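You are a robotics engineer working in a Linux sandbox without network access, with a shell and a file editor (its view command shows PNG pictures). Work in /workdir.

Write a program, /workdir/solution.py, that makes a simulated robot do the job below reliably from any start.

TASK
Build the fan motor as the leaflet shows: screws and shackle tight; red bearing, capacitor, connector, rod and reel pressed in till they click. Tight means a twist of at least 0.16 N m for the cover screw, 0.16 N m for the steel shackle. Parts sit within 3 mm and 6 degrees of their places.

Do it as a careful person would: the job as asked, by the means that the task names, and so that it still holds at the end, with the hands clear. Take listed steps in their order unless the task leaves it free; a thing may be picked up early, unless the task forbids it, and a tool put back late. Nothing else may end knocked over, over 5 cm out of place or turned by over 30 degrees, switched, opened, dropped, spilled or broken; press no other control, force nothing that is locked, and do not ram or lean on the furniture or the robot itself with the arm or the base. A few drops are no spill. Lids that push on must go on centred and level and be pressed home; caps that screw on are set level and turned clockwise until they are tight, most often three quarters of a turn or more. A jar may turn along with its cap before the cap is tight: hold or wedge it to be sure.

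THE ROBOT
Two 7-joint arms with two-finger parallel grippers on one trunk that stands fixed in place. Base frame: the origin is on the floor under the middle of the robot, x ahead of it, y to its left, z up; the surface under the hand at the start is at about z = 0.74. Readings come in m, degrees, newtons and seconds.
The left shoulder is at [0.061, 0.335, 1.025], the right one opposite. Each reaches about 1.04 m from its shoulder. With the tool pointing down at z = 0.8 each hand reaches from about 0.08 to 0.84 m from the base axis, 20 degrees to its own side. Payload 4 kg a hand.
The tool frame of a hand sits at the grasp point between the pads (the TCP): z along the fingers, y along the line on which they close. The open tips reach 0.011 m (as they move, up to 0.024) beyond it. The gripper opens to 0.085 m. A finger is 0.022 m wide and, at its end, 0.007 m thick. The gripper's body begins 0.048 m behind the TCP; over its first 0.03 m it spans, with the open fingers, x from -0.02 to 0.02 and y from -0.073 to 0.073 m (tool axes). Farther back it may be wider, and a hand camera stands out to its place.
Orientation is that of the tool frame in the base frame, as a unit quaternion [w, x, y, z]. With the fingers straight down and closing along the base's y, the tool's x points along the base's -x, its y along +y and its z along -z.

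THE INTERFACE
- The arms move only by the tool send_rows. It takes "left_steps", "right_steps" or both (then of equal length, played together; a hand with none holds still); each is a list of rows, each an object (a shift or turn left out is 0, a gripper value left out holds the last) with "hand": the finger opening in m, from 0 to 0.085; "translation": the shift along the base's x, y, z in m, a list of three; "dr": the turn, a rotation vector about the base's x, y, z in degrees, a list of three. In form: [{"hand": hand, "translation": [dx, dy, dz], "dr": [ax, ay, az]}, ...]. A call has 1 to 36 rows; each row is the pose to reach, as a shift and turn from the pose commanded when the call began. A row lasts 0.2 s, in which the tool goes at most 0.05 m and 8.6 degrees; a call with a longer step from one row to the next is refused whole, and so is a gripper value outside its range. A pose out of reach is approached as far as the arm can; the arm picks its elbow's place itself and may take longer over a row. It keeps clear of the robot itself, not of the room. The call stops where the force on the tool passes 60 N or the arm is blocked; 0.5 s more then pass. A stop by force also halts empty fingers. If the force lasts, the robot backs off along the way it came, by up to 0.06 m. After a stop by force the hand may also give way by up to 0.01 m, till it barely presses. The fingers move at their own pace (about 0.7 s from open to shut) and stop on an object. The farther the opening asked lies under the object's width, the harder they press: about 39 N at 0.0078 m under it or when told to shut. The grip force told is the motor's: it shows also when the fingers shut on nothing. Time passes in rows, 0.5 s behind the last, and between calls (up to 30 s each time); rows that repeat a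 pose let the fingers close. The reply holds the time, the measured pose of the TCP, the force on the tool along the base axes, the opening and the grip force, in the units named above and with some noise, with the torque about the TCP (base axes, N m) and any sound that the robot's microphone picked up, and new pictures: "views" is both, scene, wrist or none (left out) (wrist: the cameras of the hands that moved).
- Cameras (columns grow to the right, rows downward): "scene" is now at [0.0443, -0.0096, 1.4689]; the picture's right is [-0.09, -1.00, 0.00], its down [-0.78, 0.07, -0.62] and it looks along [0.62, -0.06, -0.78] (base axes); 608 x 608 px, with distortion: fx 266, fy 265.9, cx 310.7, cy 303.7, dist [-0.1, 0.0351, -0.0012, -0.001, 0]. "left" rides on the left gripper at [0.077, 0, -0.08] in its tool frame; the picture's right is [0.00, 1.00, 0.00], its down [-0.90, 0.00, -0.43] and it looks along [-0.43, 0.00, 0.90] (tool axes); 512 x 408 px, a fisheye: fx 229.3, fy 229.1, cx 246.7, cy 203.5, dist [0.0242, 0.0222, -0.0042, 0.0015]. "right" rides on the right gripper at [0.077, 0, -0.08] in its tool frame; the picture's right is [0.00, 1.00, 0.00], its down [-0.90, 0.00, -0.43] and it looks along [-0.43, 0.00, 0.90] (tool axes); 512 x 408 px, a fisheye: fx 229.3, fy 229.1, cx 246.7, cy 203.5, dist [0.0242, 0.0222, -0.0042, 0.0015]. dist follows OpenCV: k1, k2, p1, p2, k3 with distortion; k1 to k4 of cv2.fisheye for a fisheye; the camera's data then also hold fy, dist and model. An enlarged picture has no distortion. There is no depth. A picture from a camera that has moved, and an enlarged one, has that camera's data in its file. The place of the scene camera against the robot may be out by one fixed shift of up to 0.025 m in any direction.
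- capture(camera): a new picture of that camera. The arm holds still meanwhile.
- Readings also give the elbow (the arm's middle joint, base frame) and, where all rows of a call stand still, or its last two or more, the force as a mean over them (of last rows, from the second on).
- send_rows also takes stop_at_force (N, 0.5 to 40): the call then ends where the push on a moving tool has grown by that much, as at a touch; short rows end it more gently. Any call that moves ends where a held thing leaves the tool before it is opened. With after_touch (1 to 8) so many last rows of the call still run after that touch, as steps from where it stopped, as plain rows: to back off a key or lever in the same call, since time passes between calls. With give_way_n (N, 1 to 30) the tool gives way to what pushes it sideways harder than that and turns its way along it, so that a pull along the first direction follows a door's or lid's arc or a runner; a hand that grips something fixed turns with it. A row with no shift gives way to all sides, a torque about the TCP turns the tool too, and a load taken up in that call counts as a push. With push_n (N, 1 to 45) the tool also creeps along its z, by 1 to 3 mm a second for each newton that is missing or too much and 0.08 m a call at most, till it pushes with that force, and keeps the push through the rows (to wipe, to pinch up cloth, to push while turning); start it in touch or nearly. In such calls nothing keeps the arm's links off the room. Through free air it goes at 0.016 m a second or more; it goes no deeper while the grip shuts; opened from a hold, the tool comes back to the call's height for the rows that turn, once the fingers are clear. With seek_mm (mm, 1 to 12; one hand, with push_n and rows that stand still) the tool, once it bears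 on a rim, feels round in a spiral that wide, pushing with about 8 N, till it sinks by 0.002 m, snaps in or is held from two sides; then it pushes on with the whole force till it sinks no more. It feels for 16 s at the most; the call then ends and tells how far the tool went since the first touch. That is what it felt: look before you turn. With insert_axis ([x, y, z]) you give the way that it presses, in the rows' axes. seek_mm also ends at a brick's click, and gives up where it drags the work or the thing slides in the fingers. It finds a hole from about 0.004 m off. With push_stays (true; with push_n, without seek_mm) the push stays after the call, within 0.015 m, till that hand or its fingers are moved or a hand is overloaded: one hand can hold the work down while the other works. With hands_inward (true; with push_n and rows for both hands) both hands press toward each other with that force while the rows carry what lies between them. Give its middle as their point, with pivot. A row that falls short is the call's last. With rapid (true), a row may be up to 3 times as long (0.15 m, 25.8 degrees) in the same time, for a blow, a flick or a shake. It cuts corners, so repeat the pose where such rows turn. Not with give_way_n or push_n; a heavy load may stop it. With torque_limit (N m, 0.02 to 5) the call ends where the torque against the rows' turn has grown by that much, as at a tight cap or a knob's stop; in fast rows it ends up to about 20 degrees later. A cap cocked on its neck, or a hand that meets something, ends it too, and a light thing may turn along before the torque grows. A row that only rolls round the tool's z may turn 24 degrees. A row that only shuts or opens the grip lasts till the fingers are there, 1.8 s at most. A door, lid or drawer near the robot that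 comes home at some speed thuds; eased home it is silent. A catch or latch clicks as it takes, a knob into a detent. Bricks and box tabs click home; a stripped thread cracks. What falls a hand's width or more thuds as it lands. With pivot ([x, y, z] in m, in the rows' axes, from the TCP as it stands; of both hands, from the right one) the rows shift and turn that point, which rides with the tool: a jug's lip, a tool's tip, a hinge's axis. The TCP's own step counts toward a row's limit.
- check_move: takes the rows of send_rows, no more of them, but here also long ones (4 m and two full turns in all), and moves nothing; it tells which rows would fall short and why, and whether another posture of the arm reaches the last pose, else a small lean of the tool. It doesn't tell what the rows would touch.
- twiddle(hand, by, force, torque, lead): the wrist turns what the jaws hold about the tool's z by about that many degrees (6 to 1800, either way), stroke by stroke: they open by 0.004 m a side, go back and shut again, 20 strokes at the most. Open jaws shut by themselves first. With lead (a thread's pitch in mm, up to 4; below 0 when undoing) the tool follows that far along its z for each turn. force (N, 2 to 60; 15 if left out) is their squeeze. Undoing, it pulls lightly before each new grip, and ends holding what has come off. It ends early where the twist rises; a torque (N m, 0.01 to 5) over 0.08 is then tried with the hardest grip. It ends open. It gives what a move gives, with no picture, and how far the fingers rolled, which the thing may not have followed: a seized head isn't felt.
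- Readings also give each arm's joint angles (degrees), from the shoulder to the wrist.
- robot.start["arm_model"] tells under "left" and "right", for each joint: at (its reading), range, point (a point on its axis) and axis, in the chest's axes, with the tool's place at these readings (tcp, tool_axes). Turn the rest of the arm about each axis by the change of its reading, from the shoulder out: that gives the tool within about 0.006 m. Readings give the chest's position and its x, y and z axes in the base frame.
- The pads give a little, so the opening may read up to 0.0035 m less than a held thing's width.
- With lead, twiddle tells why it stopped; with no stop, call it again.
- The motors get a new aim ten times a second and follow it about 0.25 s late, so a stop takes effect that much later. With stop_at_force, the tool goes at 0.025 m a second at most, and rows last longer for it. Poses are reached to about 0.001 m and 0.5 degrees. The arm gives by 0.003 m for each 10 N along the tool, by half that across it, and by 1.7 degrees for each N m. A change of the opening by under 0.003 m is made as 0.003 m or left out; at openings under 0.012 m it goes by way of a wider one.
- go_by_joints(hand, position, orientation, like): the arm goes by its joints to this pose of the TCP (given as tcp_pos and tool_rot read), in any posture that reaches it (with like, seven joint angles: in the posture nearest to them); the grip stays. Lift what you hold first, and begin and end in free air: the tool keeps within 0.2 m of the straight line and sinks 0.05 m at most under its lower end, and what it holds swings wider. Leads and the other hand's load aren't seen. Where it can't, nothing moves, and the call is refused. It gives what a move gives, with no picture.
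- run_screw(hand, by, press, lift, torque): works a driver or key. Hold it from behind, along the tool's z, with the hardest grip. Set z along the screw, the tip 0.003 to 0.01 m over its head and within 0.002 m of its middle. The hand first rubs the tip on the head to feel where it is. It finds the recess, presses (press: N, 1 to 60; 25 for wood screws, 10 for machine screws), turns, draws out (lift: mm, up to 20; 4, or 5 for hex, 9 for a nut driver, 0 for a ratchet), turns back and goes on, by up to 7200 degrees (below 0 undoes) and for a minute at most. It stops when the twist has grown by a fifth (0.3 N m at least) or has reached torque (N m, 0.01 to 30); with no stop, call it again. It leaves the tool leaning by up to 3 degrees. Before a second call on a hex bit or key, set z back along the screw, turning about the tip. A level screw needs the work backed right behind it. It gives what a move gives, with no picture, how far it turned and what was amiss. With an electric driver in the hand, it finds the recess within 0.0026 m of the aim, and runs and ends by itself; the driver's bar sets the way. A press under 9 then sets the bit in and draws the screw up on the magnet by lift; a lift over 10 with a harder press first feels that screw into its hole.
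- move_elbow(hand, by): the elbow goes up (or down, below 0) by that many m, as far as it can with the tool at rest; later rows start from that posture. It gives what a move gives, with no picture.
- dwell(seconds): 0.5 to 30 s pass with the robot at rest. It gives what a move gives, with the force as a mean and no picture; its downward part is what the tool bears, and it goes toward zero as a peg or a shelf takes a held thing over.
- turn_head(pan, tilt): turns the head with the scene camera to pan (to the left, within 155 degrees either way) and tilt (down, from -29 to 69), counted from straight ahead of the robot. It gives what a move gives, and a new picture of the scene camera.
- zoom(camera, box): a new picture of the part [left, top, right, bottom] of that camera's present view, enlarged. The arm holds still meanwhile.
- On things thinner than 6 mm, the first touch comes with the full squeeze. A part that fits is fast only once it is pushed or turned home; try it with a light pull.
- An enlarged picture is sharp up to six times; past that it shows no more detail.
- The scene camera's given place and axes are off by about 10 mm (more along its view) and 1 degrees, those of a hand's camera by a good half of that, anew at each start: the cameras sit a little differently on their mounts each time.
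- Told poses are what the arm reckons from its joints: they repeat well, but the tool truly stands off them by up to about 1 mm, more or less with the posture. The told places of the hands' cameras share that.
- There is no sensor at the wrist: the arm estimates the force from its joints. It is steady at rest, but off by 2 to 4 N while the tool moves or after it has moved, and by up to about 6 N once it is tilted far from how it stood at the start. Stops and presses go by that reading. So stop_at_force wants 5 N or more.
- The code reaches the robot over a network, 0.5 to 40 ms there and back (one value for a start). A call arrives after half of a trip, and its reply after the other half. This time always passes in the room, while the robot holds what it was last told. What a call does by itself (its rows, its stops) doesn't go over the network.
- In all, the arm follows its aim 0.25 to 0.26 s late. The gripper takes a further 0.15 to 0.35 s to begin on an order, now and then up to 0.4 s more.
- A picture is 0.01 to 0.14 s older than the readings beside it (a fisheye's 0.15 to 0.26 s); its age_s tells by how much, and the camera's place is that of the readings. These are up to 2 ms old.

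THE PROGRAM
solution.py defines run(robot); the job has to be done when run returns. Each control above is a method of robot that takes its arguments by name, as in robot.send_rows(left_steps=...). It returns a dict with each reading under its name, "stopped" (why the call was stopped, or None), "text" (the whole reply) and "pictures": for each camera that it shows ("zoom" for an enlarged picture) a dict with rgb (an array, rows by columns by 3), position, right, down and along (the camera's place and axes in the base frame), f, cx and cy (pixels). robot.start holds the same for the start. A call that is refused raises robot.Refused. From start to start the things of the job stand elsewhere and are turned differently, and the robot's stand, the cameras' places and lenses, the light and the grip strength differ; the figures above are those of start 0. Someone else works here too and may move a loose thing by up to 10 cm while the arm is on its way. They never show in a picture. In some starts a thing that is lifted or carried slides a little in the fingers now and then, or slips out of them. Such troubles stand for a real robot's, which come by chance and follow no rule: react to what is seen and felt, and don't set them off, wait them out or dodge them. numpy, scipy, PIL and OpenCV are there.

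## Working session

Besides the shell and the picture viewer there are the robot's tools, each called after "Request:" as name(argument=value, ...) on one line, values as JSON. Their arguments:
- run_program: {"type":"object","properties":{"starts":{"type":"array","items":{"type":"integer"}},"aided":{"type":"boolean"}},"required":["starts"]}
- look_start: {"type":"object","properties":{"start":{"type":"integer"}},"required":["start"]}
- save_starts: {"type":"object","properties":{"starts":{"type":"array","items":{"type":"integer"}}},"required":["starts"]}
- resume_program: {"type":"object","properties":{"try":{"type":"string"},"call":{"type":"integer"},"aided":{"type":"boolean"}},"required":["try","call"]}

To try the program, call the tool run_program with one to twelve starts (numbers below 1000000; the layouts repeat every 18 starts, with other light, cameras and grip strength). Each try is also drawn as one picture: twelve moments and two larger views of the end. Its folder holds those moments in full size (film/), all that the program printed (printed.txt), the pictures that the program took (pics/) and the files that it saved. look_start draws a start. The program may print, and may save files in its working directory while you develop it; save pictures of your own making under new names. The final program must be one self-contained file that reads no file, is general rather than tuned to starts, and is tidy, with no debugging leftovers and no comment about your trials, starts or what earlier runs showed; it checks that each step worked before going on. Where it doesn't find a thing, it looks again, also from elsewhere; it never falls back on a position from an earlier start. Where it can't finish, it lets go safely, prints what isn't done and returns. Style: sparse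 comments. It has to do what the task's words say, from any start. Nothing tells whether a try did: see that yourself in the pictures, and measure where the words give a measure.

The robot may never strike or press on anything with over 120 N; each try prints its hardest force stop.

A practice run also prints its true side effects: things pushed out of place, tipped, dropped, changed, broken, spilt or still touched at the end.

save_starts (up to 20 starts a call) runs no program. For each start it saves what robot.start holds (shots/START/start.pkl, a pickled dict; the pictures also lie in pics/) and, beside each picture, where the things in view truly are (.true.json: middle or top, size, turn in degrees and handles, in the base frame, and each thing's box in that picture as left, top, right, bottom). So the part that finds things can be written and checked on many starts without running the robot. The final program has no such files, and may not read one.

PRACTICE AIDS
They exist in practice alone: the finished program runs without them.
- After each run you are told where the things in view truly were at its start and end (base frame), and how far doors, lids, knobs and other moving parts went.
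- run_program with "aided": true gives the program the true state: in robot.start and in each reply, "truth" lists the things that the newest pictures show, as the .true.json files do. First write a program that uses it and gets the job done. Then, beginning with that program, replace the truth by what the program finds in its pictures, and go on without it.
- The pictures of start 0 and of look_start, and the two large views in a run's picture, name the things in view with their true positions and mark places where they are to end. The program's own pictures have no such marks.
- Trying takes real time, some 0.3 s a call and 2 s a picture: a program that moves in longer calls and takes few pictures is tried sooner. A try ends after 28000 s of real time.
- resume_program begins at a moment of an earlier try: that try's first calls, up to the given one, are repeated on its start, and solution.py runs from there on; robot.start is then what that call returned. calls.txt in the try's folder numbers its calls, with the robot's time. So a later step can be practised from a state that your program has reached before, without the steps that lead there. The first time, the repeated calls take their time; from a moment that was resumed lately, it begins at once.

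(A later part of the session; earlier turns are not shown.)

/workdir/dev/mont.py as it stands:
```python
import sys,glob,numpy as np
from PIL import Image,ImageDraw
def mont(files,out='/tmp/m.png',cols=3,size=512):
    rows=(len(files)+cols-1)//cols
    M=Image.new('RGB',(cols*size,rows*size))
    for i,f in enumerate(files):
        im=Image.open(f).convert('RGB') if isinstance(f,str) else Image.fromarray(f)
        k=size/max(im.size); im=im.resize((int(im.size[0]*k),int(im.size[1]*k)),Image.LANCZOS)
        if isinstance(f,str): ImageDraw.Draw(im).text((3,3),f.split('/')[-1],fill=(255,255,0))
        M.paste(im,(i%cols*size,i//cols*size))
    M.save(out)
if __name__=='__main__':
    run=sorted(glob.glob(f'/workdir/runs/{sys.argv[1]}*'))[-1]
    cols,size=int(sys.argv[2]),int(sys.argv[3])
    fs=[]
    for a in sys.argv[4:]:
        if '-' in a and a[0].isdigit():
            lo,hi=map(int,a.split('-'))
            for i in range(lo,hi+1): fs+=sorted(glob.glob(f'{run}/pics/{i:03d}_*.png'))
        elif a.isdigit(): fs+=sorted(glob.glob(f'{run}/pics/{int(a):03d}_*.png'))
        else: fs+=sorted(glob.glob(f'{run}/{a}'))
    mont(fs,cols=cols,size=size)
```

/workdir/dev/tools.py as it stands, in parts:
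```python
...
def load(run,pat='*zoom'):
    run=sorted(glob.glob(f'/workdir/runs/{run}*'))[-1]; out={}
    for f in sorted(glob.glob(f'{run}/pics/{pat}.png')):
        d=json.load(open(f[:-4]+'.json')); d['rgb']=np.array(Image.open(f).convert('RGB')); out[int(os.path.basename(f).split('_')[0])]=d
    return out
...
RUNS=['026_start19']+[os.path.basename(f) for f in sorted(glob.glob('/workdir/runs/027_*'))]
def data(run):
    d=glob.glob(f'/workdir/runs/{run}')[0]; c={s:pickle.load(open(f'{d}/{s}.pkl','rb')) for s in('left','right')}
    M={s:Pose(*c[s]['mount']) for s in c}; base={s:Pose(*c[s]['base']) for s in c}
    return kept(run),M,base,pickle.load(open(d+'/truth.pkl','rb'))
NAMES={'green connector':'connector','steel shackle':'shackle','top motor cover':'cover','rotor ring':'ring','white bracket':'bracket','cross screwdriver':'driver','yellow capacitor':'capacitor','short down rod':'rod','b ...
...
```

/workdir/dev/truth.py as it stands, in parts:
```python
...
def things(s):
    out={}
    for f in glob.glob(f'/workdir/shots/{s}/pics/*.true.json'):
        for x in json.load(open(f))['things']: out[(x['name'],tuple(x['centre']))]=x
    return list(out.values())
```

```bash
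cd /workdir; cat src/d_arm.py src/e_bench.py src/f_find.py
```

```text
# ---------------------------------------------------------------- arms

class Trouble(Exception):
    """A step did not work."""


DOWN = np.diag([-1.0, 1.0, -1.0])
SIDES = {"left": 1, "right": -1}


def tool_turn(yaw, pointing=-Z):
    return swing(-Z, pointing) @ turn(Z, yaw) @ DOWN


def tool_yaw(R):
    return bearing_of((swing(R[:, 2], -Z) @ R @ DOWN)[:, 0])


def window(lens, local, radius):
    """The box of a camera's picture that holds a ball, given in the camera's frame."""
    middle, half = local[:2] / local[2], radius / local[2]
    rim = np.c_[middle + half * np.array([(-1, 0), (0, -1), (1, 0), (0, 1)]), np.ones(4)]
    K = np.array([[lens["f"], 0, lens["cx"]], [0, lens.get("fy", lens["f"]), lens["cy"]], [0, 0, 1]])
    project = cv2.fisheye.projectPoints if lens.get("model") == "fisheye" else cv2.projectPoints
    pixels = project(rim[None], np.zeros(3), np.zeros(3), K, np.array(lens.get("dist", np.zeros(4)), float))[0]
    size = np.array(lens["rgb"].shape[1::-1])
    corners = np.clip(pixels.reshape(4, 2)[[0, 1, 2, 3], [0, 1, 0, 1]], 0, np.tile(size, 2))
    if local[2] < 10 or min(corners[2:] - corners[:2]) < 12:
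        raise Trouble("the place is out of the camera's view")
    return [int(round(c)) for c in corners]


class Arm:
    def __init__(self, robot, side, readings):
        self.robot, self.side, self.readings = robot, side, readings
        self.lens = robot.start["pictures"][side]
        self.lens_pose = self.pose.inv() @ View(self.lens).told
        self.mount = Pose()
        self.aim = self.pose
        model = robot.start["arm_model"][side]
        self.shoulder = (np.array(model["point"][1]) + robot.start["chest position"]) * 1000
        self.roll_sign = -np.sign(np.dot(model["axis"][6], model["tool_axes"][2]))

    def read(self, name):
        return np.array(self.readings[f"{self.side}_{name}"], float)

    @property
    def pose(self):
        return Pose(self.read("tcp_pos") * 1000, Rotation.from_quat(np.roll(self.read("tool_rot"), -1)).as_matrix())

    @property
    def width(self):
        return float(self.read("gripper_width")) * 1000

    @property
    def camera(self):
        """The camera's pose in the tool's frame."""
        return self.lens_pose @ self.mount

    def call(self, name, **arguments):
        try:
            reply = getattr(self.robot, name)(**arguments)
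        except self.robot.Refused as refusal:
            raise Trouble(f"{name} was refused: {refusal}")
        self.readings.update(reply)
        return reply

    def roll(self, pose):
        """About where the last joint stands at a pose, counted like the tool's yaw."""
        return wrap(tool_yaw(pose.R) - bearing_of(pose.p - self.shoulder) - 180)

    def route(self, goals, step=45, swivel=7.5):
        """Poses through the goals, turning the way round that the wrist allows."""
        poses, start = [], self.aim
        joint = self.roll_sign * self.read("joint angles")[6]
        roll = joint + wrap(self.roll(start) - joint)
        for goal in goals:
            yaw = tool_yaw(start.R)
            by = wrap(tool_yaw(goal.R) - yaw)
            roll += by - wrap(bearing_of(goal.p - self.shoulder) - bearing_of(start.p - self.shoulder))
            if abs(roll) > 180 and abs(by) > 25 or abs(roll) > 215:
                by, roll = by + wrap(roll) - roll, wrap(roll)

            def at(share):
                pointing = start.R[:, 2] + share * (goal.R[:, 2] - start.R[:, 2])
                return Pose(start.p + share * (goal.p - start.p), tool_turn(yaw + share * by, pointing))

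            turning = 12 * max(norm(rotvec(at((i + 1) / 12).R @ at(i / 12).R.T)) for i in range(12))
            count = int(np.ceil(max(norm(goal.p - start.p) / step, turning / swivel, 1)))
            poses += [at((i + 1) / count) for i in range(count)]
            start = goal
        return poses

    @staticmethod
    def rows(start, poses, width=None):
        rows = [{"translation": ((q.p - start.p) / 1000).tolist(), "dr": rotvec(q.R @ start.R.T).tolist()}
                for q in poses]
        return rows if width is None else [dict(row, hand=float(np.clip(width, 0, 85)) / 1000) for row in rows]

    def send(self, poses, width=None, **options):
        reply = self.call("send_rows", **{self.side + "_steps": self.rows(self.aim, poses, width)}, **options)
        astray = norm(self.pose.p - poses[-1].p) > 15 or norm(rotvec(self.pose.R @ poses[-1].R.T)) > 6
        self.aim = self.pose if reply["stopped"] or astray or "push_n" in options else poses[-1]
        return reply

    def move(self, *goals, width=None, step=45, **options):
        poses = self.route(goals, step) + [goals[-1]]
        for first in range(0, len(poses), 30):
            reply = self.send(poses[first:first + 30], width, **options)
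            if reply["stopped"]:
                break
        return reply

    def settle(self, goal, sway=(1, 1, 1), within=0.3):
        """Reaches a pose closely: a fading sway frees the joints from sticking."""
        for _ in range(3):
            fading = [goal + np.multiply(sway, a) for a in (1.6, -1.3, 1, -0.75, 0.5, -0.25, 0, 0)]
            self.send(self.route([goal], 20)[:-1] + fading)
            self.aim = self.pose
            if norm(self.pose.p - goal.p) < within:
                break

    def grip(self, width):
        return self.send([self.aim], width)

    def aiming(self, point, distance, R):
        """The tool's pose whose camera looks straight at a point."""
        return Pose(point - R @ self.camera(distance * Z), R)

    def view(self, point, radius):
        local = (self.pose @ self.camera).inv()(point)
        reply = self.call("zoom", camera=self.side, box=window(self.lens, local, radius))
        return View(reply["pictures"]["zoom"], self.mount, self.pose(hand_triangles(self.width)))
# ---------------------------------------------------------------- the bench

class Relief:
    """Heights on a grid of millimetres."""

    def __init__(self, corner, heights):
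        self.corner, self.heights = corner, heights

    @staticmethod
    def of(triangles):
        normals = unit(normals_of(triangles))
        order = np.argsort(triangles[..., 2].mean(1))
        order = order[normals[order, 2] > 0.02]
        triangles, normals = triangles[order], normals[order]
        corner = np.floor(triangles[..., :2].min((0, 1))).astype(int)
        numbers = paint(triangles[..., 1::-1] - corner[::-1], (triangles[..., 1::-1].max((0, 1)) - corner[::-1] + 2).astype(int))
        x, y = np.indices(numbers.shape) + corner[:, None, None]
        a, b, c = (np.c_[-normals[:, :2], np.einsum("ij,ij->i", normals, triangles[:, 0])] / normals[:, 2:]).T
        heights = np.minimum(a[numbers] * x + b[numbers] * y + c[numbers], triangles[..., 2].max(1)[numbers])
        return Relief(corner, np.where(numbers < 0, 0, heights).astype(np.float32))

    def raised(self, patches):
        heights = self.heights.copy()
        for patch in patches:
            low = patch.corner - self.corner
            high = low + patch.heights.shape
            if (low >= 0).all() and (high <= heights.shape).all():
                piece = heights[low[0]:high[0], low[1]:high[1]]
                np.maximum(piece, patch.heights, out=piece)
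        return Relief(self.corner, heights)

    def widened(self, by):
        disc = cv2.getStructuringElement(cv2.MORPH_ELLIPSE, (2 * by + 1,) * 2)
        return Relief(self.corner, cv2.dilate(self.heights, disc))

    def at(self, points):
        rows, columns = (np.clip((points[..., k] + (0.5 - self.corner[k])).astype(np.int32), 0, self.heights.shape[k] - 1)
                         for k in (0, 1))
        return self.heights.ravel()[rows * self.heights.shape[1] + columns]

    def gap(self, points):
        """How far each cloud of points could sink."""
        return (points[..., 2] - self.at(points)).min(-1)

    def rest(self, shape, R, place):
        """The pose into which a thing tips while its middle stays over a place."""
        points = shape.skin - shape.middle
        place = flat(place)
        gap = self.gap(points @ R.T + place)
        for tips in TIPS:
            for _ in range(8):
                gaps = self.gap(points @ (tips @ R).transpose(0, 2, 1) + place)
                if gaps.max() < gap + 0.01:
                    break
                R, gap = tips[gaps.argmax()] @ R, gaps.max()
        return Pose(place - gap * Z - R @ shape.middle, R)


TIPS = [np.array([turn(turn(Z, a) @ X, by) for a in range(0, 360, 30)]) for by in (6, 2, 0.6)]


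class Bench:
    """What is known of the things on the table."""

    def __init__(self, board):
        self.places = {"board": board}
        self.patches = {}
        self.level = board.p[2]
        table = np.full((1300, 1700), self.level - 12, np.float32)
        self.table = Relief(board.p[:2].astype(int) - (600, 850), table)
        # The room may end right behind the table's ends.
        table[:, :190] = table[:, -60:] = 1600
        self.floor = NO_TRIANGLES

    def find_front_edge(self, views):
        """Marks what lies beyond the table's front edge."""
        board = self.places["board"]
        grid = board(np.mgrid[-165:-320:-1, -380:380:10, -12:-11].transpose(1, 2, 3, 0)[:, :, 0])
        wood = np.max([view.sample(view.mask("wood"), grid) for view in views], 0).mean(1)
        edge = -165 - np.flatnonzero(wood >= 0.5 * wood.max())[-1]
        self.floor = board(np.concatenate([box(edge - 300, edge, y, y + 100, -13, -12).triangles for y in range(-700, 700, 100)]))

    def triangles(self, *without):
        """All that may hide a thing. The board is taken a little low, so that it hides nothing that lies on it."""
        return [(pose - 1.5 * Z * (name == "board"))(SHAPES[name].triangles)
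                for name, pose in self.places.items() if name not in without]

    def relief(self, *without):
        for name, pose in self.places.items():
            if self.patches.get(name, (None,))[0] is not pose:
                patch = Relief.of(pose(SHAPES[name].triangles))
                self.patches[name] = pose, Relief(patch.corner - 5 * (name == "leaflet") * np.array([1, 0]), patch.heights)
        return self.table.raised(self.patches[name][1] for name in self.places if name not in without)
# ---------------------------------------------------------------- finding things

STANDING, ON_SIDE, ON_BACK, OVERTURNED = np.eye(3), turn(Y, 90), turn(X, 90), turn(Y, 180)

# Colours (the first one is searched for), the radii of that patch, and each resting face with its range of yaw.
Looks = namedtuple("Looks", "colours radii faces")
LOOKS = {
    "cover": Looks(("cream",), (0, 80), ((STANDING, 120),)),
    "stator": Looks(("copper", "grey"), (25, 58), ((STANDING, 1),)),
    "canopy": Looks(("brown", "dark brown"), (0, 50), ((STANDING, 1), (ON_SIDE, 360))),
    "ring": Looks(("white", "grey"), (60, 75), ((STANDING, 1),)),
    "bracket": Looks(("white", "grey"), (0, 42), ((STANDING, 360), (OVERTURNED, 1))),
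    "rod": Looks(("dark brown", "brown", "grey"), (0, 14), ((STANDING, 1), (ON_SIDE, 360))),
    "driver": Looks(("black", "copper", "grey"), (0, 17), ((ON_SIDE, 360),)),
    "capacitor": Looks(("yellow",), (0, 17), ((STANDING, 180), (ON_BACK, 180), (ON_SIDE, 180))),
    "connector": Looks(("green", "brass"), (0, 12), ((STANDING, 180), (ON_BACK, 180), (ON_SIDE, 180))),
    "red bearing": Looks(("red", "grey"), (8, 14), ((STANDING, 1), (ON_SIDE, 180))),
    "blue bearing": Looks(("blue", "grey"), (9, 15), ((STANDING, 1), (ON_SIDE, 180))),
    "spacer": Looks(("brass",), (6, 12), ((STANDING, 1), (ON_SIDE, 180))),
    "reel": Looks(("black", "grey"), (0, 14), ((ON_SIDE, 180),)),
    "shackle": Looks(("grey",), (0, 17), ((STANDING, 180), (ON_SIDE, 360), (ON_BACK, 360), (OVERTURNED, 180))),
    **dict.fromkeys(SCREWS, Looks(("grey",), (0, 5), ((ON_SIDE, 360), (OVERTURNED, 1)))),
}


def likeness(piece, name, pose):
    """How well a pose explains the edges and the colours of a picture; about 1 for a plain match."""
    free = ~piece.covered(piece.blockers)
    inside, coloured = piece.covered(pose(SHAPES[name].triangles)) & free, piece.mask(*LOOKS[name].colours) & free
    near = cv2.distanceTransform((~inside).astype(np.uint8), cv2.DIST_L2, 3) < 7 * piece.scale(pose.p)
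    overlap = (inside & coloured).sum() / ((inside | coloured & near).sum() + 1)
    return (support([piece], SHAPES[name], pose, 0.4) + overlap) / 2


class Finder:
    def __init__(self, bench):
        self.bench = bench

    def sightings(self, views, name):
        """Places where the views show a patch of the thing's colour that nothing known explains, best first."""
        (inner, outer), board = LOOKS[name].radii, self.bench.places["board"]
        cell, found = max(1, outer / 14), []
        reach = int((1.5 * outer + 4) / cell)
        r = np.hypot(*np.mgrid[-reach:reach + 1, -reach:reach + 1]) * cell
        core = (r >= inner) & (r <= outer)
        kernel = (core - 0.35 * ((r > 1.15 * outer + 2) & (r < reach * cell) | (r < 0.8 * inner))) / core.sum()
        height = min(SHAPES[name].middle[2], 35)
        for view in views:
            corners = view.on_plane([(0, 0), (0, view.size[1]), (view.size[0], 0), view.size], board.p[2] + height)
            low, high = np.maximum(corners.min(0)[:2], board.p[:2] - (350, 680)), np.minimum(corners.max(0)[:2], board.p[:2] + (450, 680))
            grid = np.mgrid[low[0]:high[0]:cell, low[1]:high[1]:cell].transpose(1, 2, 0)
            grid = np.dstack([grid, np.full(grid.shape[:2], board.p[2] + height)])
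            floor = self.bench.floor if "grey" in LOOKS[name].colours and "bearing" not in name else NO_TRIANGLES
            known = view.covered(np.concatenate([view.blockers, floor, *self.bench.triangles("board", name)]))
            known = cv2.dilate(known.astype(np.uint8), np.ones((5, 5), np.uint8)) > 0
            response = cv2.filter2D(view.sample(view.mask(LOOKS[name].colours[0]) & ~known, grid), -1, kernel, borderType=0)
            peaks = (response > 0.15) & (response == cv2.dilate(response, np.ones((reach, reach), np.uint8)))
            found += zip(response[peaks], grid[peaks])
        places = []
        for _, place in sorted(found, key=lambda f: -f[0]):
            if all(norm(place - other) > 0.6 * outer + 5 for other in places):
                places.append(place)
        return places

    def rests(self, name, place, ground):
        """The poses in which a thing may lie at about a place."""
        shape, poses = SHAPES[name], []
        nearby = ground.at(place + np.mgrid[-1:1:15j, -1:1:15j, 0:1].reshape(3, -1).T * shape.radius)
        level = np.ptp(nearby) < 1
        shifts = [0 * X] if level else [0 * X, 5 * X, -5 * X, 5 * Y, -5 * Y]
        for face, span in LOOKS[name].faces:
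            for yaw in range(0, span, 12):
                if level and yaw:
                    poses.append(poses[-1].turned(turn(Z, 12), poses[-1](shape.middle)))
                    continue
                tried = []
                for shift in shifts:
                    pose = ground.rest(shape, turn(Z, yaw) @ face, place + shift)
                    if all(angle(pose.R[2], other.R[2]) > 7 or abs(pose.p[2] - other.p[2]) > 4 for other in tried):
                        tried.append(pose)
                poses += tried
        holes = self.bench.places["board"](STRIP_HOLES) if name in SCREWS else []
        return poses + [Pose(hole) for hole in holes if norm(flat(hole - place)) < 12]

    def pieces(self, views, name, place, span):
        """The best piece of picture from each of the two best standpoints."""
        radius, others, pieces = SHAPES[name].radius, self.bench.triangles(name), []
        probes = place + 0.75 * radius * np.array([turn(Z, a) @ X * r for a in range(0, 360, 45) for r in (0.4, 1)])
        near = [view.around(place, radius + span + 4, others) for view in views if view.sees(probes).any()]
        for piece in sorted(near, key=lambda v: v.sees(probes).mean() ** 4 * v.scale(place) * unit(place - v.camera.p)[2] ** 3):
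            if all(norm(piece.camera.p - p.camera.p) > 50 for p in pieces) and (not pieces or piece.sees(probes).mean() > 0.7):
                pieces.append(piece)
        return pieces[:2]

    def fit(self, pieces, name, place, span):
        """The likeliest pose of a thing within span of a place in the first piece, with its likeness in all."""
        shape, ground, first, best = SHAPES[name], self.bench.relief(name), pieces[0], (0, None)
        poses = [pose + flat(first.on_plane(first.project(place), pose(shape.middle)[2]) - pose(shape.middle))
                 for pose in self.rests(name, place, ground)]
        for _, pose in sweep(first, shape, poses, span, np.clip(shape.radius / 25, 0.4, 2), LOOKS[name].colours)[:8]:
            in_hole = name in SCREWS and pose.tilt < 15
            for reach in (1 + shape.radius / 25, 1):
                under = ground.at(pose(shape.skin))
                firm = 1e3 if in_hole or np.ptp(under) < 1 else 0.05
                pose = refine([first], shape, pose, reach, (firm, firm, 0, 0, 0, 50), rounds=4)
                ray = first.camera.p - pose(shape.middle)
                pose += ray / ray[2] * (0 if in_hole else np.clip(-ground.gap(pose(shape.skin)), -3, 3))
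            fits = [pose] + [refine([piece], shape, pose, 2.5, (1e3, 1e3, 1e3, 0, 0, 1e3), rounds=4) for piece in pieces[1:]]
            scores = [likeness(piece, name, fit) for piece, fit in zip(pieces, fits)]
            best = max(best, (np.average(scores, weights=(2, 1)[:len(scores)]), pose), key=lambda b: b[0])
        return best
```

```bash
cd /workdir; cat dev/collect.py dev/hdr.py dev/tools.py; cat /tmp/t4.py
```

```text
exec(open('/workdir/dev/hdr.py').read())
def find_board(picture):
    view=View(picture)
    grid=np.mgrid[100:1000:4,-800:800:4].transpose(1,2,0)
    local=view.camera.inv()(np.dstack([grid,np.full(grid.shape[:2],750)]))
    K=np.array([[picture['f'],0,picture['cx']],[0,picture['fy'],picture['cy']],[0,0,1]])
    px=cv2.projectPoints(local.reshape(-1,1,3),np.zeros(3),np.zeros(3),K,np.array(picture['dist']))[0].reshape(grid.shape).astype(np.float32)
    top=np.log(cv2.remap(view.rgb,px,None,cv2.INTER_LINEAR).astype(np.float32)+10)
    green=np.clip((top[...,1]-top[...,0])*4,0,1)*np.clip((top[...,1]-top[...,2])*8+.5,0,1)
    score=2*cv2.boxFilter(green,-1,(195,80),normalize=False,borderType=0)-cv2.boxFilter(green,-1,(215,100),normalize=False,borderType=0)
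    return grid[np.unravel_index(score.argmax(),score.shape)]
ALL={}
_keep=keep
def keep(tag,A,v,**k):
    T=A.readings.get('truth',[]); T=T if isinstance(T,list) else T.get('things',[])
    for t in T:
        if not any(t['name']==u['name'] and norm(np.subtract(t['centre'],u['centre']))<.008 for u in ALL.values()): ALL[len(ALL)]=t
    return _keep(tag,A,v,**k)
def run(robot):
    t0=time.time()
    rd=dict(robot.start); L,R=Arm(robot,'left',rd),Arm(robot,'right',rd)
    park=lambda A:Pose((380,440*SIDES[A.side],1080),tool_turn(180+40*SIDES[A.side]))
    for A in (L,R): A.move(Pose(np.r_[A.pose.p[:2],1080],A.pose.R),park(A))
    pic=robot.capture(camera='scene')['pictures']['scene']; pickle.dump(pic,open('scene.pkl','wb'))
    B=find_board(pic); S=SHAPES['base']; base=Pose((B[0]-34.5,B[1],752)); first=True
    for A in (L,R):
        home=bearing_of(base.p-A.shoulder)+180; views=[]
        def shot(rad): 
            views.append(keep('cal',A,A.view(base(S.middle),rad,A.pose(hand_triangles(A.width)))))
        for roll,z,lean in ((0,1040,0),(-110,920,22),(-110,860,0),(0,860,0),(110,860,0),(110,920,22)):
            Rm=tool_turn(home+roll); Rm=Rm@turn(Y,lean)
            g=A.aiming(base(S.middle),z-700,Rm) if lean else Pose(np.r_[base.p[:2],z],Rm)
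            A.move(g,g,width=85); shot(170 if z==1040 else 105)
            if len(views)==1 and first: base=sweep(views[0],S,[base],70,2)[0][1]
        base,A.mount=calibrate(views,S,base)
        pass
        first=False; s=SIDES[A.side]; board=base@Pose((34.5,0,0))
        for y in (100,350):
            eye=board((-20,y*s,400)); Rm=tool_turn(180)
            g=Pose(eye-Rm@A.camera.p,Rm); A.move(Pose(np.r_[A.pose.p[:2],1000],tool_turn(tool_yaw(A.pose.R))),g,g)
            bl=A.pose(hand_triangles(A.width))
            if y==100: keep('leaf',A,A.view(board((230,y*s,0)),170,bl))
            keep('wide',A,A.view(board((10,y*s,10)),250,bl))
            for x in (-105,105):
                for dy in (-55,70) if y==350 else (-45,85,):
                    keep('tile',A,A.view(board((x,(y+dy)*s,0)),105,bl))
        for t in sorted(ALL.values(),key=lambda t:-t['centre'][1]*s):
            c=np.array(t['centre'])*1000
            if (c[1]-board.p[1]>0)!=(s>0) or not any(n in t['name'] for n in ('spacer','bearing','screw ','capac','connector','shackle','reel','ring','canopy','bracket')) and t['name']!='cover screw': continue
            g=Pose((min(c[0]-40,board.p[0]+30),c[1],925),tool_turn(180)); A.move(g,g)
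            keep('close',A,A.view(c,max(t['size'])*600+16,A.pose(hand_triangles(A.width))),true=t)
        A.move(A.aim+Z*100,park(A)); pickle.dump(list(ALL.values()),open('truth.pkl','wb'))
        pickle.dump(dict(base=(base.p,base.R),mount=(A.mount.p,A.mount.R)),open(A.side+'.pkl','wb'))
    print('%.0f'%(time.time()-t0))
import glob,json,sys,os,pickle,time
for _f in sorted(glob.glob('/workdir/src/*.py')): exec(compile(open(_f).read(),_f,'exec'))
np.set_printoptions(precision=2,suppress=True,linewidth=200)
M3={k:Pose(*v) for k,v in pickle.load(open('/workdir/dev/m3.pkl','rb')).items()}
PL=dict(lower=[433,-90,766],top=[528,-365,770],strip=[394,-300,760],reel=[394,-390,770],shackle=[394,-445,777],cap=[487,-233,760],con=[299,-178,754],spacer=[414,-231,756],blue=[584,-90,757],red=[584,-25,757],rod=[584,-215,820],bracket=[384,60,763],stator=[554,90,800],ring=[404,210,759],canopy=[567,315,789],driver=[337,-365,767])
PL={k:np.array(v,float) for k,v in PL.items()}
LOG=[]
def keep(tag,arm,v,**k):
    LOG.append(dict(tag=tag,side=arm.side,pic=dict(rgb=v.rgb,position=v.told.p/1000,right=v.told.R[:,0],down=v.told.R[:,1],along=v.told.R[:,2],f=v.f,cx=v.centre[0],cy=v.centre[1]),readings={k:x for k,x in arm.readings.items() if k not in('pictures','text','truth','arm_model')},**k))
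    pickle.dump(LOG[-1],open(f'k{len(LOG):03d}.pkl','wb')); return v
class _R:
    def __init__(s,robot,start): s._r=robot; s.start=start
    def __getattr__(s,k): return getattr(s._r,k)
def arms(robot,n=3):
    st=robot.start
    if 'arm_model' not in st or 'left' not in st.get('pictures',{}):
        st=pickle.load(open(f'/workdir/shots/{n}/start.pkl','rb'))
    r=_R(robot,st); rd=dict(st); L,R=Arm(r,'left',rd),Arm(r,'right',rd); rd.update(robot.start); L.aim=L.pose; R.aim=R.pose
    if n==3: L.mount,R.mount=M3['left'],M3['right']
    return L,R
def truth(A,*names):
    for t in A.readings.get('truth',[]) if isinstance(A.readings.get('truth'),list) else A.readings.get('truth',{}).get('things',[]):
        if any(n in t['name'] for n in names): print('   T',t['name'],t['centre'],t['yaw'],t['tilt'],t['foot_top_z'])
def say(tag,A,r=None):
    ex=[l for l in r['text'].split('\n') if not l.startswith(('left','right','chest','head','t:'))] if r else ''
    print(tag,A.pose.p,'F',A.read('wrist_force'),'T',A.read('torque'),'w',round(A.width,1),A.read('grasp_force'),r and r['stopped'],ex)
def look(A,name,pose,others=(),firm=(1e4,1e4,0,0,0,5),reach=2,rad=None,at=None):
    S=SHAPES[name]; bl=np.concatenate([A.pose(hand_triangles(A.width))]+[q(SHAPES[n].triangles) for n,q in others])
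    v=keep(name,A,A.view(pose(S.middle) if at is None else at,rad or S.radius+8,bl),pose=(pose.p,pose.R),others=[(n,q.p,q.R) for n,q in others])
    q=refine([v],S,pose,reach,firm); LOG[-1]['fit']=(q.p,q.R); pickle.dump(LOG[-1],open(f'k{len(LOG):03d}.pkl','wb'))
    print('  look',name,q.p,'d',q.p-pose.p,'tilt %.2f yaw %.2f sup %.2f'%(q.tilt,q.yaw,support([v],S,q))); return q
def settle(A,g,**k):
    A.settle(g,**k); print('  settle',A.pose.p-g.p,rotvec(A.pose.R@g.R.T))
def job(A,name,pose,level,width,goal,entry,yaw=90,yaw2=None,others=(),high=1020,depth=1.5,force=8):
    print('==',name); Rm=tool_turn(yaw); g=lambda q:Pose(q.p+Z*(level+finger_tip(width)),Rm)
    A.move(Pose(np.r_[A.pose.p[:2],high],A.pose.R),Pose(np.r_[g(pose).p[:2],high],Rm),g(pose)+Z*70,width=width+18)
    pose=look(A,name,pose,reach=3,firm=(1e4,1e4,0,0,0,1e4))
    A.move(g(pose)+Z*5,step=20); settle(A,g(pose),sway=(1,1,.5)); say('grip',A,A.grip(width-10))
    rel=A.pose.inv()@pose; A.move(A.aim+Z*40,step=20)
    hov=goal@rel.inv()+Z*(entry+20)
    A.move(Pose(np.r_[A.pose.p[:2],max(high,hov.p[2])],A.pose.R),Pose(np.r_[hov.p[:2],max(high,hov.p[2])],hov.R),hov)
    held=look(A,name,A.pose@rel,firm=(.1,.1,0,0,0,1)); rel=A.pose.inv()@held
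    G=goal@rel.inv(); settle(A,G+Z*(entry+3)); say('insert',A,A.move(G-Z*depth,stop_at_force=force,step=5)); print('  at',(A.pose@rel).p); truth(A,name)
    return rel
import glob,json,sys,os,pickle,time
from PIL import Image,ImageDraw
for _f in sorted(glob.glob('/workdir/src/*.py')): exec(compile(open(_f).read(),_f,'exec'))
sys.path.insert(0,'/workdir/dev')
from mont import mont
np.set_printoptions(precision=2,suppress=True,linewidth=200)
def load(run,pat='*zoom'):
    run=sorted(glob.glob(f'/workdir/runs/{run}*'))[-1]; out={}
    for f in sorted(glob.glob(f'{run}/pics/{pat}.png')):
        d=json.load(open(f[:-4]+'.json')); d['rgb']=np.array(Image.open(f).convert('RGB')); out[int(os.path.basename(f).split('_')[0])]=d
    return out
def overlay(view,items,k=1,label=''):
    im=cv2.resize(view.rgb,None,fx=k,fy=k,interpolation=cv2.INTER_CUBIC)
    for shape,pose in items:
        _,_,px,n,_=view.edges(shape,pose)
        for p in (px+.5)*k-.5: cv2.circle(im,tuple(int(v) for v in p*16),10,(255,0,255),-1,cv2.LINE_AA,4)
    cv2.putText(im,label,(4,18),0,.6,(255,255,0),1,cv2.LINE_AA)
    return im
def plane_img(view,o,u,v,half,size=600,grid=10):
    g=(np.arange(size)-size/2)*2*half/size
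    P=np.array(o)+g[None,:,None]*u-g[:,None,None]*v
    im=cv2.remap(view.rgb,view.project(P).astype(np.float32),None,cv2.INTER_CUBIC)
    ov=im.copy()
    for t in np.arange(-(half//grid)*grid,half+.01,grid):
        q=int(round(size/2+t*size/2/half))
        cv2.line(ov,(q,0),(q,size),(0,255,255)); cv2.line(ov,(0,q),(size,q),(0,255,255))
    im=cv2.addWeighted(im,.7,ov,.3,0)
    for t in np.arange(-(half//grid)*grid,half+.01,grid):
        q=int(round(size/2+t*size/2/half))
        cv2.putText(im,f'{t:g}',(q-8,12),0,.35,(255,255,0)); cv2.putText(im,f'{-t:g}',(0,q+3),0,.35,(255,255,0))
    return im
PL=dict(lower=[427,-90,766],top=[522,-365,770],strip=[394,-300,760],reel=[394,-390,770],shackle=[394,-445,777],cap=[487,-233,760],con=[299,-178,754],spacer=[414,-231,756],blue=[584,-90,757],red=[584,-25,757],rod=[584,-215,820],bracket=[384,60,763],stator=[554,90,800],ring=[404,210,759],canopy=[567,315,789],driver=[337,-365,767])
M3={k:Pose(*v) for k,v in pickle.load(open('/workdir/dev/m3.pkl','rb')).items()}
def tune(views,prof,extra,pose,sides=48,spacing=3,smooth=(),wins=(2.5,2,1.5,1,.7,.5,.4,.4),fixed=(),anchor=None,show=True):
    prof=np.array(prof,float)
    for w in wins:
        S=Shape(spacing,lathe(prof,sides,smooth),*extra); ne=len(S.solids[0].edges)
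        rz=np.c_[np.hypot(*S.points[:,:2].T),S.points[:,2]]
        ring=np.argmin(np.linalg.norm(rz[:,None]-prof,axis=2),1)
        n=len(prof); J=[];O=[];W=[]
        for v in views:
            sh,o,wt,pull,pts=match_edges(v,S,pose,w)
            j=np.zeros((len(sh),2*n+2)); j[:,-2:]=pull[:,:2]
            for i,s in enumerate(sh):
                if S.source[s]>=ne: continue
                rad=pose.R@unit(flat(S.points[s]))
                if abs(S.tangents[s]@np.cross(Z,unit(flat(S.points[s]))))>.7:
                    j[i,2*ring[s]]=pull[i]@rad; j[i,2*ring[s]+1]=pull[i]@pose.R[:,2]
                else:
                    e=S.solids[0].edges[S.source[s]]
                    ab=[np.argmin(np.linalg.norm(prof-[np.hypot(*q[:2]),q[2]],axis=1)) for q in e[:2]]
                    t=norm(S.points[s]-e[0])/norm(e[1]-e[0])
                    j[i,2*ab[0]]=(1-t)*pull[i]@rad; j[i,2*ab[1]]=t*pull[i]@rad
            J.append(j);O.append(o);W.append(wt)
        J,O,W=map(np.concatenate,(J,O,W)); x=np.zeros(2*n+2); reg=np.full(2*n+2,1.0)
        for i in range(n):
            if prof[i,0]==0 or i in fixed: reg[2*i:2*i+2]=1e6
        for k in (1,.5,.3):
            ww=W/(1+((O-J@x)/(k*w))**2)**2
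            x=np.linalg.solve(J.T*ww@J+np.diag(reg),J.T*ww@O)
        prof+=x[:-2].reshape(n,2); pose=pose+np.r_[x[-2:],0]
    info=np.diag(J.T*ww@J)[:-2].reshape(n,2)
    if show: print('pose',pose.p,' '.join(f'({r:.2f},{z:.2f})[{a:.0f},{b:.0f}]' for (r,z),(a,b) in zip(prof,info)))
    return prof,pose,Shape(spacing,lathe(prof,sides,smooth),*extra)
def kept(run):
    run=sorted(glob.glob(f'/workdir/runs/{run}*'))[-1]
    return [pickle.load(open(f,'rb')) for f in sorted(glob.glob(run+'/k*.pkl'))]
def tcp(e,side=None):
    s=side or e['side']; r=e['readings']; return Pose(np.array(r[s+'_tcp_pos'])*1000,Rotation.from_quat(np.roll(r[s+'_tool_rot'],-1)).as_matrix())
def side(d,o,half,m,size=512,grid=10):
    v=View(d,m); u=unit(np.cross(np.array(o)-v.camera.p,Z)); return plane_img(v,o,u,Z,half,size,grid)
def topv(d,o,half,m,size=512,grid=10): return plane_img(View(d,m),o,X,Y,half,size,grid)
def pfit(views,build,x,poses,spacing,wins=(2,1.5,1,.7,.5,.4,.4),slide=3.0,vfirm=None):
    """fit shape parameters; each view's pose may shift a little"""
    x=np.array(x,float); poses=list(poses); p0=[q.p.copy() for q in poses]
    ed=lambda x:np.concatenate([s.edges for s in build(*x)])
    for w in wins:
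        S=Shape(spacing,*build(*x)); E=ed(x); e=E[S.source]
        t=(np.linalg.norm(S.points-e[:,0],axis=1)/np.maximum(np.linalg.norm(e[:,1]-e[:,0],axis=1),1e-9))[:,None]
        dP=np.stack([(lambda d:d[:,0]*(1-t)+d[:,1]*t)((ed(x+.01*np.eye(len(x))[i])-E)[S.source])/.01 for i in range(len(x))],2)
        n=len(x); J=[];O=[];W=[]
        for i,(v,q) in enumerate(zip(views,poses)):
            sh,o,wt,pull,pts=match_edges(v,S,q,w)
            j=np.zeros((len(sh),n+3*len(views))); j[:,:n]=np.einsum('ij,ijk->ik',pull@q.R,dP[sh]); j[:,n+3*i:n+3*i+3]=pull
            J.append(j);O.append(o);W.append(wt)
        J,O,W=map(np.concatenate,(J,O,W)); d=np.zeros(J.shape[1]); reg=np.r_[np.full(n,.5),np.full(3*len(views),slide)]
        dr=np.r_[np.zeros(n),np.concatenate([q.p-p for q,p in zip(poses,p0)])]
        for k in (1,.5,.3):
            ww=W/(1+((O-J@d)/(k*w))**2)**2
            d=np.linalg.solve(J.T*ww@J+np.diag(reg),J.T*ww@O-reg*dr)
        x+=d[:n]; poses=[q+d[n+3*i:n+3*i+3] for i,q in enumerate(poses)]
    print(' '.join(f'{a}={b:.2f}[{c:.0f}]' for a,b,c in zip(build.__code__.co_varnames,x,np.diag(J.T*ww@J))), 'shift',np.mean([q.p-p for q,p in zip(poses,p0)],0))
    return Shape(spacing,*build(*x)),poses
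def showk(run,ids,mounts,cols=3,size=512):
    K=kept(run); o=[]
    for i in ids:
        e=K[i]; v=View(e['pic'],mounts[e['side']]); w=e['readings'][e['side']+'_gripper_width']*1000
        v.blockers=np.concatenate([tcp(e)(hand_triangles(w))]+[Pose(p,R)(SHAPES[n].triangles) for n,p,R in e.get('others',[])])
        o.append(overlay(v,[(SHAPES[e['tag']],Pose(*e['fit']))] if 'fit' in e else [],1,f"{i} {e['tag']}"))
    mont(o,cols=cols,size=size)
def mk(e,m=Pose()):
    w=e['readings'][e['side']+'_gripper_width']*1000
    return View(e['pic'],m,tcp(e)(hand_triangles(w)))
RUNS=['026_start19']+[os.path.basename(f) for f in sorted(glob.glob('/workdir/runs/027_*'))]
def data(run):
    d=glob.glob(f'/workdir/runs/{run}')[0]; c={s:pickle.load(open(f'{d}/{s}.pkl','rb')) for s in('left','right')}
    M={s:Pose(*c[s]['mount']) for s in c}; base={s:Pose(*c[s]['base']) for s in c}
    return kept(run),M,base,pickle.load(open(d+'/truth.pkl','rb'))
NAMES={'green connector':'connector','steel shackle':'shackle','top motor cover':'cover','rotor ring':'ring','white bracket':'bracket','cross screwdriver':'driver','yellow capacitor':'capacitor','short down rod':'rod','brown canopy':'canopy','copper stator':'stator','blue bearing':'blue bearing','cover screw':'screw','red bearing':'red bearing','brass spacer':'spacer','rubber reel':'reel'}
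def setup(r):
    K,M,base,T=data(r); tint={}
    for e in K:
        if e['side'] not in tint:
            v=mk(e,M[e['side']]); a=np.radians(np.arange(360)); tint[e['side']]=np.median(v.sample(v.tones(),base[e['side']](np.c_[110*np.cos(a),110*np.sin(a),0*a])[None])[0],0)
    for e in K:
        e['v']=mk(e,M[e['side']]); e['v'].tint=tint[e['side']]
    wide=[e['v'] for e in K if e['tag']=='wide']; tiles=[e['v'] for e in K if e['tag']=='tile']
    b=refine(wide+tiles,SHAPES['board'],base['left']@BASE_ON_BOARD.inv(),5,(1e4,1e4,0,0,0,1e4))
    B=Bench(b); B.places['base']=base['left']; B.find_front_edge(wide)
    return K,T,B,wide,tiles
def centre(name,pose):
    S=SHAPES[name]; return pose((S.low+S.high)/2)
def err(name,pose,T):
    if not any(NAMES.get(t['name'])==name.rstrip(' 123') for t in T): return np.zeros(3),0
    c=centre(name,pose); t=min((t for t in T if NAMES.get(t['name'])==name.rstrip(' 123')),key=lambda t:norm(np.array(t['centre'])*1000-c))
    dt=pose.tilt-t['tilt']
    if name in('capacitor','connector','spacer','red bearing','blue bearing'): dt=min(dt,180-pose.tilt-t['tilt'],key=abs)
    if name in('reel','driver'): dt=pose.tilt-90
    return c-np.array(t['centre'])*1000,dt
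import sys; sys.path.insert(0,'dev')
from tools import *
from multiprocessing import Pool
def one(r):
    K,T,B,wide,tiles=setup(r); F=Finder(B); out=[]; ims=[]; sc={}; t0=time.time()
    for name in LOOKS:
        V=wide if SHAPES[name].radius>40 else tiles
        P=F.sightings(V,name); res=[]
        for p in P[:6]:
            sp=6+SHAPES[name].radius*.3; pc=F.pieces(wide+tiles,name,p,sp); res.append(F.fit(pc,name,p,sp) if pc else (0,None))
            if res[-1][0]>.6: break
        s,q=max(res+[(0,None)],key=lambda a:a[0])
        if q is None: out.append(f'{name} none'); continue
        B.places[name]=q; d,dt=err(name,q,T); sc[name]=s; S=SHAPES[name]
        if norm(d)>4 or abs(dt)>10 or name in sys.argv[3:]:
            out.append(f'{name} {np.array([a[0] for a in res])} {d.round()} {dt:.0f}')
            c=centre(name,q)-d; v=max((v for v in wide+tiles if v.sees(c[None],15).all()),key=lambda v:v.scale(c)*-unit(c-v.camera.p)[2],default=wide[0]).around(c,S.radius+12,B.triangles(name))
            k=256/max(v.size); a=overlay(v,[(S,q)],k,r[-2:]+name); m=cv2.resize((v.mask(*LOOKS[name].colours)*255).astype(np.uint8),a.shape[1::-1]); ims+=[a,np.dstack([m]*3)]
    return f"{r[-2:]} {time.time()-t0:.0f}s "+' '.join('%.0f'%(100*v) for v in sc.values())+' || '+'; '.join(out),ims
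with Pool(2) as p: R=p.map(one,RUNS[int(sys.argv[1]):int(sys.argv[2])])
for t,_ in R: print(t)
mont(sum((a for _,a in R),[])[:48],cols=8,size=240)
```

View /workdir/start0/pics/000_scene.png

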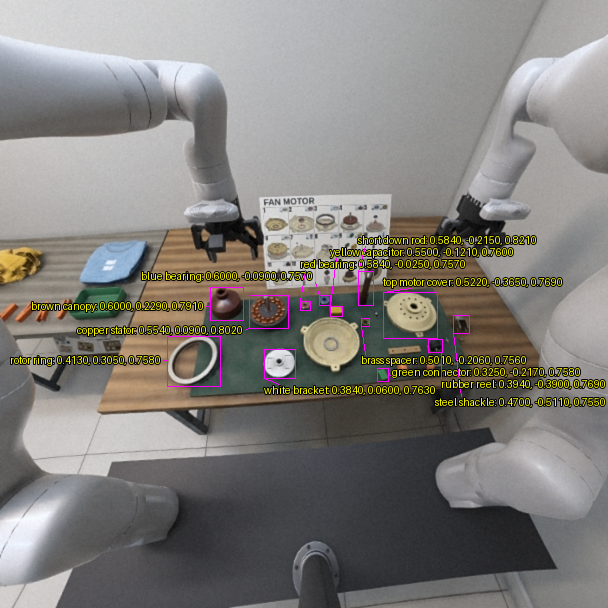

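```bash
cd /workdir; cat dev/truth.py dev/mont.py; ls shots; ls runs | tail -20; ls shots/0; python3 - <<'E'
import json,glob
T=json.load(open(glob.glob('shots/0/**/*scene*.true.json',recursive=True)[0]))
print(type(T)); 
for t in (T if isinstance(T,list) else T['things'])[:3]: print(t)
E
```

```text
import json,glob,numpy as np
def things(s):
    out={}
    for f in glob.glob(f'/workdir/shots/{s}/pics/*.true.json'):
        for x in json.load(open(f))['things']: out[(x['name'],tuple(x['centre']))]=x
    return list(out.values())
import sys,glob,numpy as np
from PIL import Image,ImageDraw
def mont(files,out='/tmp/m.png',cols=3,size=512):
    rows=(len(files)+cols-1)//cols
    M=Image.new('RGB',(cols*size,rows*size))
    for i,f in enumerate(files):
        im=Image.open(f).convert('RGB') if isinstance(f,str) else Image.fromarray(f)
        k=size/max(im.size); im=im.resize((int(im.size[0]*k),int(im.size[1]*k)),Image.LANCZOS)
        if isinstance(f,str): ImageDraw.Draw(im).text((3,3),f.split('/')[-1],fill=(255,255,0))
        M.paste(im,(i%cols*size,i//cols*size))
    M.save(out)
if __name__=='__main__':
    run=sorted(glob.glob(f'/workdir/runs/{sys.argv[1]}*'))[-1]
    cols,size=int(sys.argv[2]),int(sys.argv[3])
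    fs=[]
    for a in sys.argv[4:]:
        if '-' in a and a[0].isdigit():
            lo,hi=map(int,a.split('-'))
            for i in range(lo,hi+1): fs+=sorted(glob.glob(f'{run}/pics/{i:03d}_*.png'))
        elif a.isdigit(): fs+=sorted(glob.glob(f'{run}/pics/{int(a):03d}_*.png'))
        else: fs+=sorted(glob.glob(f'{run}/{a}'))
    mont(fs,cols=cols,size=size)
0
1
10
11
12
13
14
15
16
17
2
3
4
5
6
7
8
9
021_start3
022_start3
023_start3
024_start3
025_start0
025_start1
026_start18
026_start19
027_start20
027_start22
027_start23
027_start24
027_start25
027_start26
027_start27
027_start29
027_start30
027_start31
027_start32
027_start35
pics
start.pkl
<class 'dict'>
{'name': 'rotor ring', 'centre': [0.413, 0.305, 0.758], 'size': [0.148, 0.148, 0.014], 'yaw': 176.0, 'tilt': 9, 'foot_top_z': [0.739, 0.778], 'box': [167, 336, 220, 386]}
{'name': 'copper stator', 'centre': [0.554, 0.09, 0.802], 'size': [0.119, 0.119, 0.094], 'yaw': -90.0, 'tilt': 0, 'foot_top_z': [0.754, 0.849], 'box': [249, 295, 288, 328]}
{'name': 'brass spacer', 'centre': [0.501, -0.206, 0.756], 'size': [0.023, 0.022, 0.008], 'yaw': -141.0, 'tilt': 0, 'foot_top_z': [0.752, 0.76], 'box': [361, 318, 369, 326]}
```

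```bash
cd /workdir; python3 - <<'E'
import sys; sys.path.insert(0,'dev')
from tools import *
from truth import things
import re
for s in range(18):
    T=things(s); 
    r=[x for x in RUNS if int(x.split('start')[1])%18==s]
    if r: T=data(r[0])[3]
    names={t['name'] for t in T}
    b=[t for t in T if 'lower' in t['name']]
    bd=[t for t in T if 'board' in t['name'] or 'tray' in t['name']]
    if s==0: print(names)
    B=np.array(b[0]['centre'])*1000+(41,0,0) if b else np.zeros(3)
    out=[]
    for t in T:
        n=NAMES.get(t['name'])
        if n is None: continue
        c=np.array(t['centre'])*1000-B
        if n in('capacitor','connector','shackle','screw') or t['tilt']>0 and n not in('driver','reel') or n=='reel' and t['foot_top_z'][0]<.75:
            if n=='screw' and t['tilt']<3: continue
            if n=='shackle' and t['tilt']<1: continue
            out.append(f"{n[:4]}({c[0]:.0f},{c[1]:.0f},z{t['foot_top_z'][0]*1000:.0f})t{t['tilt']}")
    print(s,'B',B[:2].round(),'*' if r else '',' '.join(sorted(out)))
E
```

```text
{'rubber reel', 'red bearing', 'brass spacer', 'yellow capacitor', 'cover screw', 'rotor ring', 'steel shackle', 'copper stator', 'top motor cover', 'blue bearing', 'brown canopy', 'white bracket', 'green connector', 'short down rod'}
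0 B [0. 0.]  capa(550,-121,z752)t90 conn(325,-217,z752)t90 ring(413,305,z739)t9 scre(416,-443,z748)t78 scre(416,-500,z736)t78 scre(525,-249,z748)t78 shac(470,-511,z740)t90
1 B [0. 0.] * capa(319,-298,z740)t90 conn(441,-16,z752)t90 reel(386,-338,z740)t180 scre(272,128,z748)t78 scre(479,-274,z748)t78 spac(251,86,z740)t39
2 B [0. 0.] * capa(659,-25,z740)t0 conn(386,-92,z752)t90 scre(316,48,z749)t77 scre(418,-174,z749)t77 scre(496,-323,z749)t77
3 B [468. -90.]  cano(99,405,z738)t12 capa(19,-143,z752)t90 conn(-169,-88,z740)t67
4 B [0. 0.] * capa(491,-102,z752)t90 conn(261,-155,z752)t90 reel(418,-539,z735)t158 scre(252,-234,z740)t128 scre(313,-498,z736)t78 scre(352,-367,z748)t78 spac(602,-190,z740)t180
5 B [517.  10.] * cano(157,399,z738)t8 capa(110,-5,z752)t90 conn(-176,23,z740)t0 scre(-74,-345,z748)t78 scre(71,1,z748)t78 shac(11,-423,z740)t90 spac(188,-133,z740)t180
6 B [0. 0.] * cano(660,315,z738)t9 capa(345,-75,z740)t90 conn(337,6,z740)t0 scre(351,-145,z736)t78 shac(449,-463,z752)t90
7 B [468.  10.] * capa(-88,-137,z752)t90 conn(-171,-90,z740)t90 scre(-172,-370,z736)t78
8 B [618. -40.] * capa(160,-71,z752)t90 conn(-155,-138,z752)t90 scre(172,-115,z736)t78 shac(-78,-387,z752)t90 spac(-167,-45,z737)t40
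9 B [0. 0.] * cano(723,392,z737)t9 capa(695,-68,z752)t90 conn(496,-118,z752)t90 ring(461,391,z736)t8 scre(400,-64,z736)t78 shac(579,-390,z739)t64
10 B [0. 0.]  brac(477,265,z750)t3 capa(552,-98,z752)t90 conn(456,-72,z752)t90 scre(388,-64,z749)t77
11 B [468. -40.] * brac(-47,177,z749)t5 cano(149,389,z738)t9 capa(-153,-131,z752)t90 conn(-179,-56,z740)t90 scre(70,-34,z748)t78
12 B [0. 0.] * capa(454,-140,z752)t90 conn(244,-16,z740)t180 scre(272,53,z748)t78 scre(383,-389,z740)t180 scre(475,-371,z748)t78
13 B [0. 0.] * brac(428,220,z748)t5 capa(300,-24,z740)t90 conn(364,-65,z752)t0 ring(365,433,z737)t9 scre(502,-87,z748)t78 shac(503,-337,z739)t59
14 B [517.  10.] * blue(-166,188,z738)t32 brac(-34,167,z749)t4 cano(171,365,z736)t9 capa(76,-78,z752)t90 conn(142,-31,z752)t90 scre(122,13,z748)t78 scre(25,-403,z740)t180 shac(-74,-368,z752)t90
15 B [567. 110.]  capa(154,-69,z752)t90 conn(27,-121,z752)t90
16 B [618. -40.]  capa(-57,-139,z752)t90 conn(60,-152,z752)t90 scre(-154,-30,z749)t77
17 B [518. -90.] * brac(-41,190,z749)t3 capa(12,-137,z752)t90 conn(-167,87,z740)t90 scre(170,-297,z736)t78
```

```bash
cd /workdir; ls runs/018_start3 | grep -v '^k' ; for r in 016 017 018 019 020; do echo "== $r"; cut -c1-170 runs/${r}_start3/printed.txt | tail -7; done; tail -n 30 runs/019_start3/calls.txt | cut -c1-200 | head -14
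```

```text
calls.txt
film
film.png
pics
printed.txt
solution.py
== 016
   T cover screw [0.35, -0.089, 0.785] -54.0 0 [0.777, 0.793]
   T cross screwdriver [0.351, -0.085, 0.896] 30.0 86 [0.793, 0.999]
run [347.9 -88.6 972.1] F [-1.  -0.2 -1.3] T [ 0.   -0.15  0.01] w 29.7 36.0 None ['turned: 834.0']
87.71891212463379 461.5 [-0.    0.03 -1.  ] [347.01 -85.73 791.82]
   T cover screw [0.614, -0.13, 0.755] 41.0 78 [0.748, 0.763]
   T cover screw [0.35, -0.089, 0.783] -150.0 0 [0.775, 0.791]
   T cross screwdriver [0.352, -0.086, 0.894] 23.0 86 [0.791, 0.997]
== 017
  File "solution.py", line 12, in run
    r=L.send([P(y0-22.9*k,top-5-.05*k) for k in range(1,13)],torque_limit=.3)
  File "/workdir/src/d_arm.py", line 101, in send
    reply = self.call("send_rows", **{self.side + "_steps": self.rows(self.aim, poses, width)}, **options)
  File "/workdir/src/d_arm.py", line 64, in call
    raise Trouble(f"{name} was refused: {refusal}")
<run_path>.Trouble: send_rows was refused: row 1 steps farther than a row can; nothing moved
== 018
152 151.5 [  1.16  -0.87 786.9 ] [ 0.4 -0.6  7.1] [ 0.04 -0.31 -0.12] 29.7 [(-91.0, 0.816), (124.0, 0.789), (-90.0, 0.781)] []
160 160.0 [  1.03  -0.84 786.81] [ 0.5 -0.1  7.1] [-0.2   0.05 -0.2 ] 29.7 [(-91.0, 0.816), (119.0, 0.789), (-90.0, 0.781)] []
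168 167.6 [  0.37  -0.74 786.8 ] [ 0.3 -0.4  5.3] [-0.12 -0.08  0.07] 29.7 [(-91.0, 0.816), (112.0, 0.789), (-90.0, 0.781)] []
176 175.4 [  0.77  -0.77 786.8 ] [-0.5 -1.5  6.3] [-0.07 -0.09  0.  ] 29.7 [(-91.0, 0.816), (105.0, 0.789), (-90.0, 0.781)] []
184 183.3 [  0.63  -0.75 786.8 ] [-0.1 -0.2  7.4] [-0.06 -0.07  0.13] 29.7 [(-91.0, 0.816), (97.0, 0.789), (-90.0, 0.781)] []
192 191.3 [  0.86  -0.71 786.81] [-2.1  0.2  7.5] [-0.05 -0.16  0.12] 29.7 [(-91.0, 0.816), (89.0, 0.789), (-90.0, 0.781)] []
200 199.3 [  0.69  -0.79 786.81] [ 0.4 -1.7  6.4] [0.11 0.07 0.31] 29.7 [(-91.0, 0.816), (81.0, 0.789), (-90.0, 0.781)] []
== 019
right_grasp_force: 0.0
right_joint angles: [7.9, 4.9, 21.7, 95.5, -1.6, 80.0, 13.9]
right_elbow: [0.0989, -0.3299, 1.444]
left joints allow a turn about the tool's z of: [30.0, -360.0]
chest position: [0.0001, 0.0001, 1.0247]
chest axes: [[1.0, 0.0, 0.0], [0.0, 1.0, -0.0001], [0.0, 0.0001, 1.0]]
head pan, tilt: [-5.1, 52.6]
== 020
  look cover [433.79 -88.47 781.42] d [-0.41  1.43  0.02] tilt 0.00 yaw -1.37 sup 0.45
  settle [-0.29  0.73  0.16] [ 0.12 -0.38  0.39]
ins [434.5 -88.  846.8] F [-0.3  0.4  5.3] T [-0.09 -0.11  0.03] w 22.0 35.5 None []
[433.93 -88.36 811.69]
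   T copper stator [0.435, -0.089, 0.804] -92.0 0 [0.757, 0.852]
   T white bracket [0.434, -0.089, 0.82] -91.0 0 [0.811, 0.83]
  look bracket [433.9  -88.28 811.14] d [ 0.11  0.18 -4.28] tilt 0.38 yaw -1.40 sup 0.44
281 445.1 s send_rows
282 446.1 s send_rows
283 447.0 s send_rows
284 447.9 s send_rows
285 448.9 s send_rows
286 449.8 s send_rows
287 450.8 s send_rows
288 451.7 s send_rows
289 452.7 s send_rows
290 453.6 s send_rows
291 454.5 s send_rows
292 455.5 s send_rows
293 456.4 s send_rows
294 457.4 s send_rows
```

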